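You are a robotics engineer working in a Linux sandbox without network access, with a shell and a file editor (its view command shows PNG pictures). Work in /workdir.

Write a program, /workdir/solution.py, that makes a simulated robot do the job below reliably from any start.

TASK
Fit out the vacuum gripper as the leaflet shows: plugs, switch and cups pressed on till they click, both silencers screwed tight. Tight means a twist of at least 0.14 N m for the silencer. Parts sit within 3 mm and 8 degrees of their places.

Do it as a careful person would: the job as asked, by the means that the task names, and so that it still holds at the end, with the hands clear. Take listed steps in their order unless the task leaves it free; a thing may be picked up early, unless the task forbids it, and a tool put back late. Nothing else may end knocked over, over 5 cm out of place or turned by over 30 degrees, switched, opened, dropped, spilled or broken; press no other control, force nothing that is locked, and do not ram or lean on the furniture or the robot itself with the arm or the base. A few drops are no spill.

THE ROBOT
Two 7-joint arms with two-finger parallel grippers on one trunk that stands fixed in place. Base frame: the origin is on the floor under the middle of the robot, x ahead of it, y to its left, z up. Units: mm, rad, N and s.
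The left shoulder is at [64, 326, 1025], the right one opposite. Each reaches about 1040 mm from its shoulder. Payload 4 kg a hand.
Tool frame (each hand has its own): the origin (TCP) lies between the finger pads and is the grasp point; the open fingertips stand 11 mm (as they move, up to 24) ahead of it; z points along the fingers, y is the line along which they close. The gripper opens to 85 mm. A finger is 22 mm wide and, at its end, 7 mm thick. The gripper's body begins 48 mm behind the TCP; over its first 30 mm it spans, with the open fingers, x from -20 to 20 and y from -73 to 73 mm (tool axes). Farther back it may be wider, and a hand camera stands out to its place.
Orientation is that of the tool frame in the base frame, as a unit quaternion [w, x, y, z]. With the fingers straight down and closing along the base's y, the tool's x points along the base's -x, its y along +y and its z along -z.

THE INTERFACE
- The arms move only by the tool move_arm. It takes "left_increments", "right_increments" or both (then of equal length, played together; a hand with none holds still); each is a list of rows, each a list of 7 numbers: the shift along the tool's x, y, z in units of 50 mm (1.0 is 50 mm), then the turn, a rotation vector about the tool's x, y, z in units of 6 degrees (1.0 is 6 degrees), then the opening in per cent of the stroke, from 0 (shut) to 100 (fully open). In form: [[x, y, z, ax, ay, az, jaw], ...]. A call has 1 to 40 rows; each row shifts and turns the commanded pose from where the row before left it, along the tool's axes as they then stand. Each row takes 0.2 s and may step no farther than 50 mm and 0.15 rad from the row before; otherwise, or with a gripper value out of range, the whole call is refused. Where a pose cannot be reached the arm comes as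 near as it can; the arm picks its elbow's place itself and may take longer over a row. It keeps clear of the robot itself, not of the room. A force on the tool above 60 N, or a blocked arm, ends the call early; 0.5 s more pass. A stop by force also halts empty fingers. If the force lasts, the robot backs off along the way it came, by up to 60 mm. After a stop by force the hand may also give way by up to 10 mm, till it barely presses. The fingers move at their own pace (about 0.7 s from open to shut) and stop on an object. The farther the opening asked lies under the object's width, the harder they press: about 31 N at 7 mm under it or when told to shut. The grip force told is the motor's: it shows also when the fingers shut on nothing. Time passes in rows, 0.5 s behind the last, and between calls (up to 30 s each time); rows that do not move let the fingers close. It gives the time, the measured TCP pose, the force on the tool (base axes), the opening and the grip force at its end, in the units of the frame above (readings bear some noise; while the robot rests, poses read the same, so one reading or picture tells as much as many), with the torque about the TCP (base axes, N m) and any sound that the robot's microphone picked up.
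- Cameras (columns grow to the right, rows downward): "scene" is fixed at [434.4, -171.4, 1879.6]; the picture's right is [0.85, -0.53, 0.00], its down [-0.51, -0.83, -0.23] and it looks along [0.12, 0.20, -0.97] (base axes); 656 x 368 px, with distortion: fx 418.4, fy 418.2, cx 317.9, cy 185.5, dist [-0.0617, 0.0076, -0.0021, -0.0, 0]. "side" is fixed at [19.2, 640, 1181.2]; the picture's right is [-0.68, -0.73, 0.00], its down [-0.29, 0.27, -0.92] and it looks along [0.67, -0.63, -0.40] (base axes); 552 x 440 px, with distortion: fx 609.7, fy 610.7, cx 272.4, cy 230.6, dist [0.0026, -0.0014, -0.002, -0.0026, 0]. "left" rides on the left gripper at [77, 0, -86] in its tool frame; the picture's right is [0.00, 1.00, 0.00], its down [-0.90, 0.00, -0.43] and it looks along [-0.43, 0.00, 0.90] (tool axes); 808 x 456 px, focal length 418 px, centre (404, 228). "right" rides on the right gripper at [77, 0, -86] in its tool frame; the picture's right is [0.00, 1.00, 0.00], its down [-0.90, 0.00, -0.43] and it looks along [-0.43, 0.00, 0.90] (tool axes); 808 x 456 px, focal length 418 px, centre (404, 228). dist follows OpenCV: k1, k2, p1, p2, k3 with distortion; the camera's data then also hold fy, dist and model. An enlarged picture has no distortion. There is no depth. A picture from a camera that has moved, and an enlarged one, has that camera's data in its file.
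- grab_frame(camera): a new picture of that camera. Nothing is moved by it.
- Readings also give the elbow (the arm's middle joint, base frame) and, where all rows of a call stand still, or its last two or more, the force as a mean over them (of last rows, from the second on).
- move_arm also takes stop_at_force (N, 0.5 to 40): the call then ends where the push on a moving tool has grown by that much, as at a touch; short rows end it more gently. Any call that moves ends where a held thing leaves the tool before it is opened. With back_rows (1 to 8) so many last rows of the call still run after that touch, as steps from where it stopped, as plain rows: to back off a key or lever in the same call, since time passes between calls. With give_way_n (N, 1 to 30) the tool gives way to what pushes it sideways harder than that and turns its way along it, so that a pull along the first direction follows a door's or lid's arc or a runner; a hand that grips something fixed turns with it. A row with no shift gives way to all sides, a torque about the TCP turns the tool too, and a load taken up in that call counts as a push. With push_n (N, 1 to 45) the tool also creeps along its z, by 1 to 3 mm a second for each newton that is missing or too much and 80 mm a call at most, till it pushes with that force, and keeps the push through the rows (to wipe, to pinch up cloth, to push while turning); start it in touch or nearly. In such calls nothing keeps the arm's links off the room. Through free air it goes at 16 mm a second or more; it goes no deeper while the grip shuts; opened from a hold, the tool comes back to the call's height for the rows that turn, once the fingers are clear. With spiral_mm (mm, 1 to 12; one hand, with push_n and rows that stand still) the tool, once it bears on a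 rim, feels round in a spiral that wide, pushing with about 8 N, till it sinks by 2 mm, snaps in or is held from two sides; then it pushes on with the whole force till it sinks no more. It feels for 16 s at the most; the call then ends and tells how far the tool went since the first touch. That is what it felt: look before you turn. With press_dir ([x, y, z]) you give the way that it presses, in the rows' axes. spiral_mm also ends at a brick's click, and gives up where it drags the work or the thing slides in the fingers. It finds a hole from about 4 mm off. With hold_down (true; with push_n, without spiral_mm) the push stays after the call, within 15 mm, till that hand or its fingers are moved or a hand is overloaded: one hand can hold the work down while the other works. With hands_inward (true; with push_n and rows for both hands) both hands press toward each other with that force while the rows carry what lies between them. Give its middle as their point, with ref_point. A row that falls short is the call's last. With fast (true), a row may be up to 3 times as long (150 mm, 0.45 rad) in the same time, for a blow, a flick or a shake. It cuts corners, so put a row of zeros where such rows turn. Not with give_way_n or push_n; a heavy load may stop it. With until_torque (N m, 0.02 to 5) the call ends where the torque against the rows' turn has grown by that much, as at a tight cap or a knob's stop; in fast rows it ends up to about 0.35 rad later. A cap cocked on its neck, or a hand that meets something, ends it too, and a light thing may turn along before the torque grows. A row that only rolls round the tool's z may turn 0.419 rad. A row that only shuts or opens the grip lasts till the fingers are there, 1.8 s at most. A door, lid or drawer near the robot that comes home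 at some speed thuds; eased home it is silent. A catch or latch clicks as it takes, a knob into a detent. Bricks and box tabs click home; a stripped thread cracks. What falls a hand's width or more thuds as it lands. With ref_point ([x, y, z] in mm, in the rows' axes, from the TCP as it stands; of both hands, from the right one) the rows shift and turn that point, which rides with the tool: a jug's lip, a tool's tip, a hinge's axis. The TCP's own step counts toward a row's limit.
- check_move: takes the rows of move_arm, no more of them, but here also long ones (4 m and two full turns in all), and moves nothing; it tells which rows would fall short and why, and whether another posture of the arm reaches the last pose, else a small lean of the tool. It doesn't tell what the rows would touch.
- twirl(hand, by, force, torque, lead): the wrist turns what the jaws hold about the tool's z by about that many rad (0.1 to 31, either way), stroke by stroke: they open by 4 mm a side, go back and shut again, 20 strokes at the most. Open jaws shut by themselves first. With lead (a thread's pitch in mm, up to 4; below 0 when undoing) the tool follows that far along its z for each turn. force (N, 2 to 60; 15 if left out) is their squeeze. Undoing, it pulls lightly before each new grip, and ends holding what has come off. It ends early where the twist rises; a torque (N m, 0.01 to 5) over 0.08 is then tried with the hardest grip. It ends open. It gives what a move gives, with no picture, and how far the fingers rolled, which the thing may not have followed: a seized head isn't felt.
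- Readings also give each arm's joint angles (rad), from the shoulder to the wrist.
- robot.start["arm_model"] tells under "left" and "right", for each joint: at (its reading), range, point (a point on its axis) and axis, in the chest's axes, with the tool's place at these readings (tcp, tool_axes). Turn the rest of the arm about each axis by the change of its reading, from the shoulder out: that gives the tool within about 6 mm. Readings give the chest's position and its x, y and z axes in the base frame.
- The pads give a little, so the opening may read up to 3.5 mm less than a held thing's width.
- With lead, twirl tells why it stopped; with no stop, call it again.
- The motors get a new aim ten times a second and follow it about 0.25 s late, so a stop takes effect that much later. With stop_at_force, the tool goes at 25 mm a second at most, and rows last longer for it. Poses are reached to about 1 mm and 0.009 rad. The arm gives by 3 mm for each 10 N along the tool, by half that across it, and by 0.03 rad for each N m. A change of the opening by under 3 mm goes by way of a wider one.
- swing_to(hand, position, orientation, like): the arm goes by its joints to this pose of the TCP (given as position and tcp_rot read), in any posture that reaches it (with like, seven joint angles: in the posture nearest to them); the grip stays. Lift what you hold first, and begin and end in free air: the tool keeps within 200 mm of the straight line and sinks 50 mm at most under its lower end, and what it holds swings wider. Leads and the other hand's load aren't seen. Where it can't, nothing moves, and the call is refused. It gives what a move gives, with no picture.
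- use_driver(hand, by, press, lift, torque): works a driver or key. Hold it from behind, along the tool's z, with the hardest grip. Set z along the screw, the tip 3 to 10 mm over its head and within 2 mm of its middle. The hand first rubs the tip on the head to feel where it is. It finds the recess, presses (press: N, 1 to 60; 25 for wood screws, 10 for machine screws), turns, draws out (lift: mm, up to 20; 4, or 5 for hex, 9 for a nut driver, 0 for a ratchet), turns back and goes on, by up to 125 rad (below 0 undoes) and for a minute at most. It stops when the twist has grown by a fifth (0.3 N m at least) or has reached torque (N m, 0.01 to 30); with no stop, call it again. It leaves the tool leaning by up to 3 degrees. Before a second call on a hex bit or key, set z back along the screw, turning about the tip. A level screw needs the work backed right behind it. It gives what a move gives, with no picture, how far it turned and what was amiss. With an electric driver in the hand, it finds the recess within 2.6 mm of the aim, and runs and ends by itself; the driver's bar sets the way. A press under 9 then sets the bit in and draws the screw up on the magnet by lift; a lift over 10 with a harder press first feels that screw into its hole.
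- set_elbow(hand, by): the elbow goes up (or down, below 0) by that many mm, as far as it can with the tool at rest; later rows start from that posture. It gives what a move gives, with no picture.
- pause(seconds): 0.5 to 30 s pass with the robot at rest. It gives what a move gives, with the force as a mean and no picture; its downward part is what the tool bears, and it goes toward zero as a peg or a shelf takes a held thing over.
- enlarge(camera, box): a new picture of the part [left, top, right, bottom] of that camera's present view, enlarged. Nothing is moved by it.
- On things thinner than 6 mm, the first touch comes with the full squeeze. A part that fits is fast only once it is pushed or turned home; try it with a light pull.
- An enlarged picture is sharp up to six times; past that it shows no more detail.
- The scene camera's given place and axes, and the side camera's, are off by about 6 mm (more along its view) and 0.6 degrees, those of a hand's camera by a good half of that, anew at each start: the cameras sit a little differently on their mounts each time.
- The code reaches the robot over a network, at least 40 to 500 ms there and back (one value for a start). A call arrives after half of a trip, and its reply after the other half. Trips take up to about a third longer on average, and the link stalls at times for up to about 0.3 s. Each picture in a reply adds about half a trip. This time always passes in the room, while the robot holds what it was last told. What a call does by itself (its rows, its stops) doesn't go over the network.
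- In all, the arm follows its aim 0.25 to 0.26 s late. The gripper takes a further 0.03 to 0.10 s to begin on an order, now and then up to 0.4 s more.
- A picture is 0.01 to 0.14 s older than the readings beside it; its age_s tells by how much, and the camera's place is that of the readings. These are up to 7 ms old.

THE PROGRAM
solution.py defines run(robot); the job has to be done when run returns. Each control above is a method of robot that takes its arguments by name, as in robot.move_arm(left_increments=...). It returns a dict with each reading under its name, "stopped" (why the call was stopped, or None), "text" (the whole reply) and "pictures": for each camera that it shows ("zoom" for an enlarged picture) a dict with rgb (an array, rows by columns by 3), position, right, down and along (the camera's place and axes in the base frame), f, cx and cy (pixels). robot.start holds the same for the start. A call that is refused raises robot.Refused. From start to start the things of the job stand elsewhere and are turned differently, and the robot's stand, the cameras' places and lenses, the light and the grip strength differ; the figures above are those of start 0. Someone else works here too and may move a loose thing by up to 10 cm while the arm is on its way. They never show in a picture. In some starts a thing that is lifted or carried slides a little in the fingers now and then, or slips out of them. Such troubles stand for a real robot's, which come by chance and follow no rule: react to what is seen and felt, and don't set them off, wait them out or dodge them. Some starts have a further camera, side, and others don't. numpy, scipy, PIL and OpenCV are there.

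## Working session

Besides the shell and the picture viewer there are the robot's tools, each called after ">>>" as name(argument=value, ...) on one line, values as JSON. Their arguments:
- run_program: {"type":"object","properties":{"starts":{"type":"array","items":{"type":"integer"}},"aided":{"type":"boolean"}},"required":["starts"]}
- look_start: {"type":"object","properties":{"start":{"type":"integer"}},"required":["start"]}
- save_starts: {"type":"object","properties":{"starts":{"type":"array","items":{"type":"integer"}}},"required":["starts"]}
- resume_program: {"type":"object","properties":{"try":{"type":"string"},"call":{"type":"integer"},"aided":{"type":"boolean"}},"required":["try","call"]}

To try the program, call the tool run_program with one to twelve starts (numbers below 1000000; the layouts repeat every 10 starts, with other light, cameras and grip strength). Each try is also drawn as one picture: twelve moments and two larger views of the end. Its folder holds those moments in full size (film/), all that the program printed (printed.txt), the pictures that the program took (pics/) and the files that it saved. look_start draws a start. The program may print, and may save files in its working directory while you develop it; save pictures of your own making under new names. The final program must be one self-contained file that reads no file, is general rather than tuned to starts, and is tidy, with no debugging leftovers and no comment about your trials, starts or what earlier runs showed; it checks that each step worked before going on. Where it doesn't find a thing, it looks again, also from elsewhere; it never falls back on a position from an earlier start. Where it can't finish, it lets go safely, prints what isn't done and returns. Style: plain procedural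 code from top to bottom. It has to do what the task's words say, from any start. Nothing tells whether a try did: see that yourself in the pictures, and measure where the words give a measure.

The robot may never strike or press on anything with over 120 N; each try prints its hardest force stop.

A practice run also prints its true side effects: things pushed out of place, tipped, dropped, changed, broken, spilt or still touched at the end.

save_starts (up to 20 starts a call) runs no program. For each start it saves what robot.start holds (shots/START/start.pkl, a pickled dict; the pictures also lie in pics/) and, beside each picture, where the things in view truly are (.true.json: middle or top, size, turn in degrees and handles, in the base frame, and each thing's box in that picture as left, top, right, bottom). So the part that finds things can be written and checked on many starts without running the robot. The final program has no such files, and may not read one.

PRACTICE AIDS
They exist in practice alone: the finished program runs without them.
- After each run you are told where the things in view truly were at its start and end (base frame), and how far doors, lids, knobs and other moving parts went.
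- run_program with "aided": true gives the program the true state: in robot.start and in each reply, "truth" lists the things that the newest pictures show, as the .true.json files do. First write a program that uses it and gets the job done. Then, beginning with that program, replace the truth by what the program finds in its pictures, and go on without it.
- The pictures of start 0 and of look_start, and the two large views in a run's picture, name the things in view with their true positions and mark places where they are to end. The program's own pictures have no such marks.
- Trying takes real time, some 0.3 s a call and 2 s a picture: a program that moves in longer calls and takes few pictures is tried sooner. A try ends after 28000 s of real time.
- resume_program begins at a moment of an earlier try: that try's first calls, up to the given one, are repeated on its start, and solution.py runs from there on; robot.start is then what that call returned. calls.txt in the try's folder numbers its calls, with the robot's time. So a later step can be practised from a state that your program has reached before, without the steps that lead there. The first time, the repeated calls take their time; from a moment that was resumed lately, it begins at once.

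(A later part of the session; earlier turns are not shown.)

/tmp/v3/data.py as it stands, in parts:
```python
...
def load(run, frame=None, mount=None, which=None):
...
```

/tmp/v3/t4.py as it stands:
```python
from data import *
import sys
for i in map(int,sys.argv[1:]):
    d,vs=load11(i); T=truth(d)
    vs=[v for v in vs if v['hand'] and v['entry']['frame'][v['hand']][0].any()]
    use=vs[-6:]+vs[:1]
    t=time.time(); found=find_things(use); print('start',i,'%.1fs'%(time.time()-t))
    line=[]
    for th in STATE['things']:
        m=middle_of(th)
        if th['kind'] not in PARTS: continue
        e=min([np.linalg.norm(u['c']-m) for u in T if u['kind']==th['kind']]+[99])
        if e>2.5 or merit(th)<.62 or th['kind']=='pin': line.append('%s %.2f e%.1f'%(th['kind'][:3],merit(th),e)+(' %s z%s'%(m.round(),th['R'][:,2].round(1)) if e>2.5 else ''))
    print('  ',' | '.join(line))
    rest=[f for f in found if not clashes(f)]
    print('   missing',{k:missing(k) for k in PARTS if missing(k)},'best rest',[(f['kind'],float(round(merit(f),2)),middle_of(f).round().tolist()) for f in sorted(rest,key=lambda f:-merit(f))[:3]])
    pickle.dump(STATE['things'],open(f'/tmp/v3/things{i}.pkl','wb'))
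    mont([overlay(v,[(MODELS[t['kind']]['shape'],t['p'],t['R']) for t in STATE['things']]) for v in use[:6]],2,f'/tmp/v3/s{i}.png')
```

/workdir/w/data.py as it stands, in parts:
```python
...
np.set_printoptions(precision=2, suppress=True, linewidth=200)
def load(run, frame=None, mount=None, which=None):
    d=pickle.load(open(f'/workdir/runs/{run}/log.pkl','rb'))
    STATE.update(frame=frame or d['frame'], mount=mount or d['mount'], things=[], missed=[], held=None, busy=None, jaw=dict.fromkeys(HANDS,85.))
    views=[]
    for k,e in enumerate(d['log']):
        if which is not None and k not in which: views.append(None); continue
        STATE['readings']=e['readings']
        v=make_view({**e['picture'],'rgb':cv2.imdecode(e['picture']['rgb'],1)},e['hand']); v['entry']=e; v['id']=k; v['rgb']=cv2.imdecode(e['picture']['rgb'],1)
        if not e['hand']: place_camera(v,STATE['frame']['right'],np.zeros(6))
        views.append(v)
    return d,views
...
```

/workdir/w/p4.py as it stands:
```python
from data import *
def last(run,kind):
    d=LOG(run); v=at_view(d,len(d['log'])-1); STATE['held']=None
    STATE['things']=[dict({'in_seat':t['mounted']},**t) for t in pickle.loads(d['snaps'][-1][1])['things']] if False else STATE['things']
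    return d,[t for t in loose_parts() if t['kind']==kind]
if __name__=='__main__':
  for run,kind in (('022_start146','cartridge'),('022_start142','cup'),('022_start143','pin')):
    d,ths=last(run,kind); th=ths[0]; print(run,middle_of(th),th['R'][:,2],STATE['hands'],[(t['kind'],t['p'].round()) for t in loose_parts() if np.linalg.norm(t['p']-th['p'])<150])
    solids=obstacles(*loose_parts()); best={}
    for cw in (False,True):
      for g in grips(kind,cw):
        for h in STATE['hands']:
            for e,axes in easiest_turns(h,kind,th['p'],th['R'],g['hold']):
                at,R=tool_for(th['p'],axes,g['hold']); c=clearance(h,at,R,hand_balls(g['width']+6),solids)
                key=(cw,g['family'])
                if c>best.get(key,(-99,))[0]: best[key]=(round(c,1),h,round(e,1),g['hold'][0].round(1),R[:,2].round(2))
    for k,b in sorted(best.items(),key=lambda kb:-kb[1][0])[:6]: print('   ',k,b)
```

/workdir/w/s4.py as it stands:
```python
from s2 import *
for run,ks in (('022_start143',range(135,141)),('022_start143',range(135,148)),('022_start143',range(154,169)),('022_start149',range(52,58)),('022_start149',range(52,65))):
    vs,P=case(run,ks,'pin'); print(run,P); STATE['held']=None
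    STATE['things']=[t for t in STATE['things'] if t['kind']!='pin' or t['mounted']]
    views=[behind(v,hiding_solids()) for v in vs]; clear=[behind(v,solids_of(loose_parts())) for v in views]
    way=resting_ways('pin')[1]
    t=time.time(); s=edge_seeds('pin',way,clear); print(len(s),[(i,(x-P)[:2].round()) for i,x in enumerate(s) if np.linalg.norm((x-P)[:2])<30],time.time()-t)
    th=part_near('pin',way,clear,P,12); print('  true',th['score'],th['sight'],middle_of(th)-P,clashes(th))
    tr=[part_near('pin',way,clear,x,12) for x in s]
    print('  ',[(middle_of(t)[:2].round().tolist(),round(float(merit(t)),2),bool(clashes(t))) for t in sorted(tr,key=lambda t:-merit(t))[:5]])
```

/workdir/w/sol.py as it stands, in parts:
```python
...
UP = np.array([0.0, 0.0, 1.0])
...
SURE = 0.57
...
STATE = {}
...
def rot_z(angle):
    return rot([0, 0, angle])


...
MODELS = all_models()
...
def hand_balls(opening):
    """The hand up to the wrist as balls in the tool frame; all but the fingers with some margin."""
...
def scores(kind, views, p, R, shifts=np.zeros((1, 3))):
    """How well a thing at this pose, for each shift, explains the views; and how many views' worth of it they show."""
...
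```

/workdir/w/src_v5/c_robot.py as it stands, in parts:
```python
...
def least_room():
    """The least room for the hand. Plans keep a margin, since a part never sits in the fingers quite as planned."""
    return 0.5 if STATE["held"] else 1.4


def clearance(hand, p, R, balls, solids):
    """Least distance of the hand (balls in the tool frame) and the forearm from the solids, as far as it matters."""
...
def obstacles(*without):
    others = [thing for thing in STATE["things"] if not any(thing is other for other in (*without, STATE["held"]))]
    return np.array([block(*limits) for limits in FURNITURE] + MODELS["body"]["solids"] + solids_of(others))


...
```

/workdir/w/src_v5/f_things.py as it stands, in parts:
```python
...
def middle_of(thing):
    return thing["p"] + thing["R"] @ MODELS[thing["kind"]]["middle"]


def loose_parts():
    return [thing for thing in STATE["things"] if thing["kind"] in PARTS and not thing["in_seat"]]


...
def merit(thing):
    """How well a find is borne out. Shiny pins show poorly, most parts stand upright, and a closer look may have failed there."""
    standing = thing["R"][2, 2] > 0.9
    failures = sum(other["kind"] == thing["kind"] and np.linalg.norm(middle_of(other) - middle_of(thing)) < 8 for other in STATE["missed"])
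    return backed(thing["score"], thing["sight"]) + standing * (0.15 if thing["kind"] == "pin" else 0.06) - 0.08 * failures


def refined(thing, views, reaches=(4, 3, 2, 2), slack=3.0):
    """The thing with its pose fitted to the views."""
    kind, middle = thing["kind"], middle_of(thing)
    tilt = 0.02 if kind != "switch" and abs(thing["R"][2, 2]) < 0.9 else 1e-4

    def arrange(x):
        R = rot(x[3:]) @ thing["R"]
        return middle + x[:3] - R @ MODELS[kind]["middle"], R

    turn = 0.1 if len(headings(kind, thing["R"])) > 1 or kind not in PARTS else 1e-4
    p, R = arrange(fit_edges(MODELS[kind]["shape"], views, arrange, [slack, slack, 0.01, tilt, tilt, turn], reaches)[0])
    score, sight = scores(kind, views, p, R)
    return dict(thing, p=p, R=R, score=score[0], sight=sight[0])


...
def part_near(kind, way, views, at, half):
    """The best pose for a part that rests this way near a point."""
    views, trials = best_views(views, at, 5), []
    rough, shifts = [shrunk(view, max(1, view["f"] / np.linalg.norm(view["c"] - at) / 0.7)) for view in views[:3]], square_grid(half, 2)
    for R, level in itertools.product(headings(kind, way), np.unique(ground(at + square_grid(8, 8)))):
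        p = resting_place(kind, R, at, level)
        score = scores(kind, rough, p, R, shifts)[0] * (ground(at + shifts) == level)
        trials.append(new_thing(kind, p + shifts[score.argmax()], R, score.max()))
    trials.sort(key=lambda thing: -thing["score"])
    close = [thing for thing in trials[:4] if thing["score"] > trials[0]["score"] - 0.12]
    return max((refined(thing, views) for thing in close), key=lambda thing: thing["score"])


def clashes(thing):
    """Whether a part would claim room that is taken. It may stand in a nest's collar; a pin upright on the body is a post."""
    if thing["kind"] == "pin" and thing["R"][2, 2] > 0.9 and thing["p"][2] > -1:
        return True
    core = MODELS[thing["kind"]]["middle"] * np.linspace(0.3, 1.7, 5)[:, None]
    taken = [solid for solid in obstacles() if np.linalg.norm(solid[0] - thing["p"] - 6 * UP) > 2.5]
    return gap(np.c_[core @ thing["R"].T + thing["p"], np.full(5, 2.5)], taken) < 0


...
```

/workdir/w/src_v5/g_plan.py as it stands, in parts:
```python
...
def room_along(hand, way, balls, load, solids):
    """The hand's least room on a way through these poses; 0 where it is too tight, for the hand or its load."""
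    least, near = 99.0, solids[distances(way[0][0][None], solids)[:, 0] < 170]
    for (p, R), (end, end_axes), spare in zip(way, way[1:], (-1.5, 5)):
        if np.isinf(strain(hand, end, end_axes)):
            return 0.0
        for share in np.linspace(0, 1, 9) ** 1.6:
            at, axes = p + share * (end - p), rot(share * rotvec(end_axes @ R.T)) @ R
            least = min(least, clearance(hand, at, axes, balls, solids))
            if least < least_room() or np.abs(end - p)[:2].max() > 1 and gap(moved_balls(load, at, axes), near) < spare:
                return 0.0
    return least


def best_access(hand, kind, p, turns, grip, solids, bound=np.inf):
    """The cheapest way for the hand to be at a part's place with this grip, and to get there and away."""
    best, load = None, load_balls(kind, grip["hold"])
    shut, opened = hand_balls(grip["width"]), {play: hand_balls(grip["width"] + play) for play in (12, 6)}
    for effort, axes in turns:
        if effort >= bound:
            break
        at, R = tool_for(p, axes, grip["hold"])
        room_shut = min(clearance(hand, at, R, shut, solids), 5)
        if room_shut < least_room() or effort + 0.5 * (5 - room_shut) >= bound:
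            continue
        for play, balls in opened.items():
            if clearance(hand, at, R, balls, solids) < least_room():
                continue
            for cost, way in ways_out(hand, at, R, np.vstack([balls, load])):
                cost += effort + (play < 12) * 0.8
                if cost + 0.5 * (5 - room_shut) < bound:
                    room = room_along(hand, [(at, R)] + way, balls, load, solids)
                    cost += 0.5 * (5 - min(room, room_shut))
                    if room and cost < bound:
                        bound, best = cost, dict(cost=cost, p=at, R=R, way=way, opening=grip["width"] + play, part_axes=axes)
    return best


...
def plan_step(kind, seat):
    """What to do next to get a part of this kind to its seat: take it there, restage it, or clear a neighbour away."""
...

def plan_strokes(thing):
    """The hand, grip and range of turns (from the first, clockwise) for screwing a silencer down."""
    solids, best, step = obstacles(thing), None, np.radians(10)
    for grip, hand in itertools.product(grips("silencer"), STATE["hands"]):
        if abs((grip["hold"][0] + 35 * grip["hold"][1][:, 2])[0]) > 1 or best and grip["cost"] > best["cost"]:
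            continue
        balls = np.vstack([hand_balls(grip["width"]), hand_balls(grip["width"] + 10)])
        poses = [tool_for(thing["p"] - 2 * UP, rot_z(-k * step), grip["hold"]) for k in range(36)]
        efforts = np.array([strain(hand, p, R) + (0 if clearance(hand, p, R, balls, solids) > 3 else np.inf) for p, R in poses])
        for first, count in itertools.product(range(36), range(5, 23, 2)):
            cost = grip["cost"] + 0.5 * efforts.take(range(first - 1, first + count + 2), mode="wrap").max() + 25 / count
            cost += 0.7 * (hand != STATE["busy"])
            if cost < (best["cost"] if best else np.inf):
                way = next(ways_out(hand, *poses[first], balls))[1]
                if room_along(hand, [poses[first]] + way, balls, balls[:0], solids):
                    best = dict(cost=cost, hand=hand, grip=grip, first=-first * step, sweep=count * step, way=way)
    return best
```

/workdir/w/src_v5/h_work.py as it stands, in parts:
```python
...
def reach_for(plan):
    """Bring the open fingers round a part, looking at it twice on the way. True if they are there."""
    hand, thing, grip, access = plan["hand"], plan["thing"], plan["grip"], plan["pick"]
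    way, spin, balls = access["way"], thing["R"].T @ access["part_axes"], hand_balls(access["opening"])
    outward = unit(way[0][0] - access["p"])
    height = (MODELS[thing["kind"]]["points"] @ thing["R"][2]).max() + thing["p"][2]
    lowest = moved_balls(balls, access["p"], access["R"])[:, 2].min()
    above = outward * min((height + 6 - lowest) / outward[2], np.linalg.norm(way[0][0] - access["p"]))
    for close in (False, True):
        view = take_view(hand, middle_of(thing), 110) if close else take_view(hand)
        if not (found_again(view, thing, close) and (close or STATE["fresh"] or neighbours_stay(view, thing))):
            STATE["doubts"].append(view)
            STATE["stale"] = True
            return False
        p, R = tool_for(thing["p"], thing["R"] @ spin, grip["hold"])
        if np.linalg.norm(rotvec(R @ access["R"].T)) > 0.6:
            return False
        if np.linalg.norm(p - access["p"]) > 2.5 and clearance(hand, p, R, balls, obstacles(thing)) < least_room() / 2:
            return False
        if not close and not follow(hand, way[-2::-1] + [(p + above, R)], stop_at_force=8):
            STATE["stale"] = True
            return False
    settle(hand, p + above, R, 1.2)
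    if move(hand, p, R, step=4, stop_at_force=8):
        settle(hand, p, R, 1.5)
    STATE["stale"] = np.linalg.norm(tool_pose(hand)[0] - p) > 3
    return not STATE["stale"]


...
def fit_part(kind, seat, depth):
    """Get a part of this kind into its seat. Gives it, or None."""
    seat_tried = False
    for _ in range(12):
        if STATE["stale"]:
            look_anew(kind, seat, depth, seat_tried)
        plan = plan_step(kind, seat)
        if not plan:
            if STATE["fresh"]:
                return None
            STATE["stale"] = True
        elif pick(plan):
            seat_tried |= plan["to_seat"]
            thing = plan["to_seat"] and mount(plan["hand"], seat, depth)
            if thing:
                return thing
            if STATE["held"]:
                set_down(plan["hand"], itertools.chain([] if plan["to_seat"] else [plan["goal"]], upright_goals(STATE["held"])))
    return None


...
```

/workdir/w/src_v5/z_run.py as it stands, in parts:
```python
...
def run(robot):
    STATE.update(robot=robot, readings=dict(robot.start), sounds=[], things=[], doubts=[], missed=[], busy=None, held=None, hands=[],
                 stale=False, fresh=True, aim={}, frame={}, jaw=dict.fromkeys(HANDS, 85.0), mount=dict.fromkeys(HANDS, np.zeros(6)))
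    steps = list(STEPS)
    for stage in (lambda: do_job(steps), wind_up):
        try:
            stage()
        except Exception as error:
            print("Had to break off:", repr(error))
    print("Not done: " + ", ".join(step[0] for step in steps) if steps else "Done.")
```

```bash
cd /workdir; python3 - <<'E'
def sub(f,a,b,n=1):
    s=open(f).read(); assert s.count(a)==n,(f,a,s.count(a)); open(f,'w').write(s.replace(a,b))
f='src/f_things.py'
sub(f,'''    score, sight = scores(kind, views, p, R)
    return dict(thing, p=p, R=R, score=score[0], sight=sight[0])
''','''    score, sight = scores(kind, views, p, R, np.outer((0, -30, 30), R[:, 2]))
    runs_on = max(0, score[1:].mean() - 0.4 * score[0]) if kind == "pin" and tilt > 0.01 else 0
    return dict(thing, p=p, R=R, score=score[0] - runs_on, sight=sight[0])
''')
sub(f,'''    """The thing with its pose fitted to the views."""''','''    """The thing with its pose fitted to the views. Edges that run on beyond a lying pin's ends count against it."""''')
sub(f,'''    close = [thing for thing in trials[:4] if thing["score"] > trials[0]["score"] - 0.12]
    return max((refined(thing, views) for thing in close), key=lambda thing: thing["score"])
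''','''    fits = [refined(thing, views) for thing in trials[:4] if thing["score"] > trials[0]["score"] - 0.12]
    best = max(fits, key=lambda thing: thing["score"])
    if kind == "pin" and way[2, 2] < 0.9 and best["score"] > 0.35:
        for turn, along in itertools.product((0, 0.1, -0.1, np.pi, np.pi + 0.1, np.pi - 0.1), (0, 4, -4, 8, -8)):
            R = rot_z(turn) @ best["R"]
            fits.append(refined(dict(best, p=middle_of(best) + along * R[:, 2] - R @ MODELS[kind]["middle"], R=R), views))
    return max(fits, key=lambda thing: thing["score"] - 0.2 * clashes(thing))
''')
f='src/c_robot.py'
sub(f,'''    return 0.5 if STATE["held"] else 1.4
''','''    return 0.5 if STATE["held"] else 1.4 - STATE["allowance"]
''')
sub(f,'''Plans keep a margin, since a part never sits in the fingers quite as planned."""''','''Plans keep a margin, since a part never sits in the fingers quite as planned.

    The allowance is for a part that can't be had otherwise: the hand is a little slimmer than its model, and feels its way.
    """''')
f='src/g_plan.py'
sub(f,'''on a way through these poses; 0 where it is too tight''','''on a way through these poses; minus infinity where it is too tight''')
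sub(f,"            return 0.0\n        for share","            return -np.inf\n        for share")
sub(f,"                return 0.0\n    return least","                return -np.inf\n    return least")
sub(f,"if room and cost < bound:","if cost < bound:")
sub(f,"if room_along(hand, [poses[first]] + way, balls, balls[:0], solids):","if room_along(hand, [poses[first]] + way, balls, balls[:0], solids) > 0:")
sub(f,'''def plan_strokes(thing):''','''def plan_somehow(kind, seat):
    """The next step for this seat; with less room for the hand if the table was just looked over and nothing else is left."""
    for allowance in (0, 3.5, 7) if STATE["fresh"] else (0,):
        STATE["allowance"] = allowance
        plan = plan_step(kind, seat)
        if plan:
            return plan
    return None


def plan_strokes(thing):''')
f='src/h_work.py'
sub(f,"< least_room() / 2:","< least_room() - 0.7:")
sub(f,'''        plan = plan_step(kind, seat)
        if not plan:
            if STATE["fresh"]:
                return None
            STATE["stale"] = True
''','''        plan = plan_somehow(kind, seat)
        if not plan:
            doubtful = [thing for thing in loose_parts() if thing["kind"] == kind and merit(thing) < SURE]
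            if STATE["fresh"] and not doubtful:
                return None
            STATE["missed"] += 2 * doubtful
            STATE["stale"] = True
''')
sub('src/z_run.py',"stale=False, fresh=True, aim={}","allowance=0, stale=False, fresh=True, aim={}")
sub('w/data.py',"def load(run","STATE['allowance']=0\ndef load(run")
E
./build.sh; cd w; python3 s4.py; cat > p5.py <<'E'
from p4 import *
for run,kind,seat in (('022_start146','cartridge',(15,48,0)),('022_start142','cup',(100,-52,30)),('020_start122','plug',(-45,-2,2))):
    d,ths=last(run,kind); STATE['fresh']=True; t0=time.time()
    plan=plan_somehow(kind,np.array(seat,float))
    print(run,STATE['allowance'],plan and (plan['thing']['kind'],plan['hand'],plan['grip']['family'],plan['grip']['hold'][0].round(1),round(plan['cost'],1),plan['to_seat'],plan['pick']['R'][2].round(2),plan['pick']['opening'],plan['goal'][0].round(),clearance(plan['hand'],plan['pick']['p'],plan['pick']['R'],hand_balls(plan['pick']['opening']),obstacles(plan['thing']))),round(time.time()-t0))
E
python3 p5.py
```

```text
022_start143 [70.1  13.86  5.53]
16 [(0, array([-3., -3.]))] 7.440053701400757
  true 0.650957541201257 4.076363017064237 [-0.06 -1.28  0.68] False
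   [([70.0, 13.0], 0.65, False), ([124.0, 37.0], 0.44, False), ([197.0, 115.0], 0.42, False), ([243.0, -90.0], 0.41, False), ([-125.0, 47.0], 0.36, False)]
022_start143 [70.1  13.86  5.53]
16 [(0, array([-3., -3.]))] 8.565595865249634
  true 0.650957541201257 4.076363017064237 [-0.06 -1.28  0.68] False
   [([70.0, 13.0], 0.65, False), ([238.0, -68.0], 0.57, True), ([244.0, -84.0], 0.43, False), ([200.0, 10.0], 0.39, False), ([93.0, -89.0], 0.39, False)]
022_start143 [70.1  13.86  5.53]
16 [(0, array([-3., -5.]))] 7.885150909423828
  true 0.7059423635835471 4.662573099415205 [-0.29 -1.42  0.47] False
   [([70.0, 12.0], 0.71, False), ([238.0, -68.0], 0.55, True), ([-125.0, 43.0], 0.39, False), ([235.0, -84.0], 0.39, False), ([138.0, 307.0], 0.38, False)]
022_start149 [ 39.15 -33.16   6.2 ]
16 [(4, array([1., 7.]))] 6.6567583084106445
  true 0.6351159429439642 3.56757480867388 [ 2.11  0.6  -0.26] False
   [([41.0, -33.0], 0.63, False), ([-273.0, -88.0], 0.53, True), ([-273.0, -89.0], 0.52, True), ([-13.0, -68.0], 0.45, False), ([-26.0, 137.0], 0.4, False)]
022_start149 [ 39.15 -33.16   6.2 ]
16 [(4, array([1., 7.]))] 10.247002840042114
  true 0.6406381595843874 3.5145604395604395 [ 1.97  0.05 -0.2 ] False
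   [([43.0, -26.0], 0.47, False), ([-276.0, -93.0], 0.46, True), ([263.0, 209.0], 0.33, True), ([208.0, 183.0], 0.31, True), ([233.0, -84.0], 0.28, False)]
022_start146 7 ('cartridge', 'right', (0, 70), array([-8.9,  0. , 28.6]), np.float64(17.5), False, array([-0.36, -0.26, -0.9 ]), 20.1, array([-211.,  144.,  -43.]), -4.941536756895998) 88
022_start142 3.5 ('cup', 'right', (0, -70), array([-0.2,  0. , 19.6]), np.float64(9.3), False, array([ 0.07, -0.25, -0.97]), 27.6, array([  -8., -146.,  -39.]), -1.5384329946959774) 21
020_start122 7 ('plug', 'right', ('ends', 1), array([ 4. , 15. , 20.7]), np.float64(10.3), False, array([-0.5 ,  0.01, -0.87]), np.float64(42.0), array([-195., -146.,  -42.]), -4.114426728327718) 37
```

```bash
cd /workdir; python3 - <<'E'
def sub(f,a,b,n=1):
    s=open(f).read(); assert s.count(a)==n,(f,a,s.count(a)); open(f,'w').write(s.replace(a,b))
f='src/f_things.py'
s=open(f).read()
old=s[s.index("    fits = [refined(thing, views) for thing in trials[:4]"):s.index("def clashes(thing):")]
new='''    best = best_fit([thing for thing in trials[:4] if thing["score"] > trials[0]["score"] - 0.12], views)
    while kind == "pin" and way[2, 2] < 0.9 and best["score"] > 0.33:
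        before, turned = best, [rot_z(a + b) @ best["R"] for a in (0, np.pi) for b in (0, 0.15, -0.15)]
        best = best_fit([dict(best, p=middle_of(best) + R @ (along * UP - MODELS[kind]["middle"]), R=R)
                         for R in turned for along in (0, 5, -5, 10, -10)], views)
        if best["score"] < before["score"] + 0.03:
            break
    return best


def best_fit(trials, views):
    return max((refined(thing, views) for thing in trials), key=lambda thing: thing["score"] - 0.2 * clashes(thing))


'''
open(f,'w').write(s.replace(old,new))
E
./build.sh; cd w; (python3 t4.py 3 5 8 9 > t4a.txt 2>&1 &); time python3 s4.py; sleep 60; cat t4a.txt
```

```text
022_start143 [70.1  13.86  5.53]
16 [(0, array([-3., -3.]))] 12.466455936431885
  true 0.6522340516065586 3.3207390648567117 [ 5.89 -3.89  0.27] False
   [([76.0, 10.0], 0.65, False), ([248.0, -91.0], 0.44, False), ([124.0, 41.0], 0.42, False), ([244.0, -84.0], 0.41, False), ([197.0, 115.0], 0.4, False)]
022_start143 [70.1  13.86  5.53]
16 [(0, array([-3., -3.]))] 11.405564069747925
  true 0.6522340516065586 3.3207390648567117 [ 5.89 -3.89  0.27] False
   [([76.0, 10.0], 0.65, False), ([238.0, -68.0], 0.57, True), ([245.0, -84.0], 0.44, False), ([90.0, -89.0], 0.42, False), ([200.0, 10.0], 0.39, False)]
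022_start143 [70.1  13.86  5.53]
16 [(0, array([-3., -5.]))] 8.182680606842041
  true 0.7057455752090387 4.662573099415205 [-0.28 -1.42  0.47] False
   [([70.0, 12.0], 0.71, False), ([238.0, -68.0], 0.55, True), ([-14.0, -63.0], 0.44, False), ([-125.0, 43.0], 0.39, False), ([138.0, 307.0], 0.39, False)]
022_start149 [ 39.15 -33.16   6.2 ]
16 [(4, array([1., 7.]))] 15.359196186065674
  true 0.6305925456392486 3.538305203235794 [ 2.56  1.4  -0.27] False
   [([41.0, -33.0], 0.62, False), ([-274.0, -88.0], 0.5, True), ([-14.0, -69.0], 0.42, False), ([-26.0, 137.0], 0.4, False), ([239.0, 179.0], 0.37, False)]
022_start149 [ 39.15 -33.16   6.2 ]
16 [(4, array([1., 7.]))] 15.890633344650269
  true 0.6424858940527982 3.521091644204852 [ 1.98  0.08 -0.2 ] False
   [([41.0, -33.0], 0.63, False), ([239.0, 179.0], 0.46, False), ([264.0, 209.0], 0.32, True), ([233.0, -84.0], 0.28, False), ([-263.0, -91.0], 0.25, False)]
real	4m24.252s
user	3m47.024s
sys	0m0.733s
```

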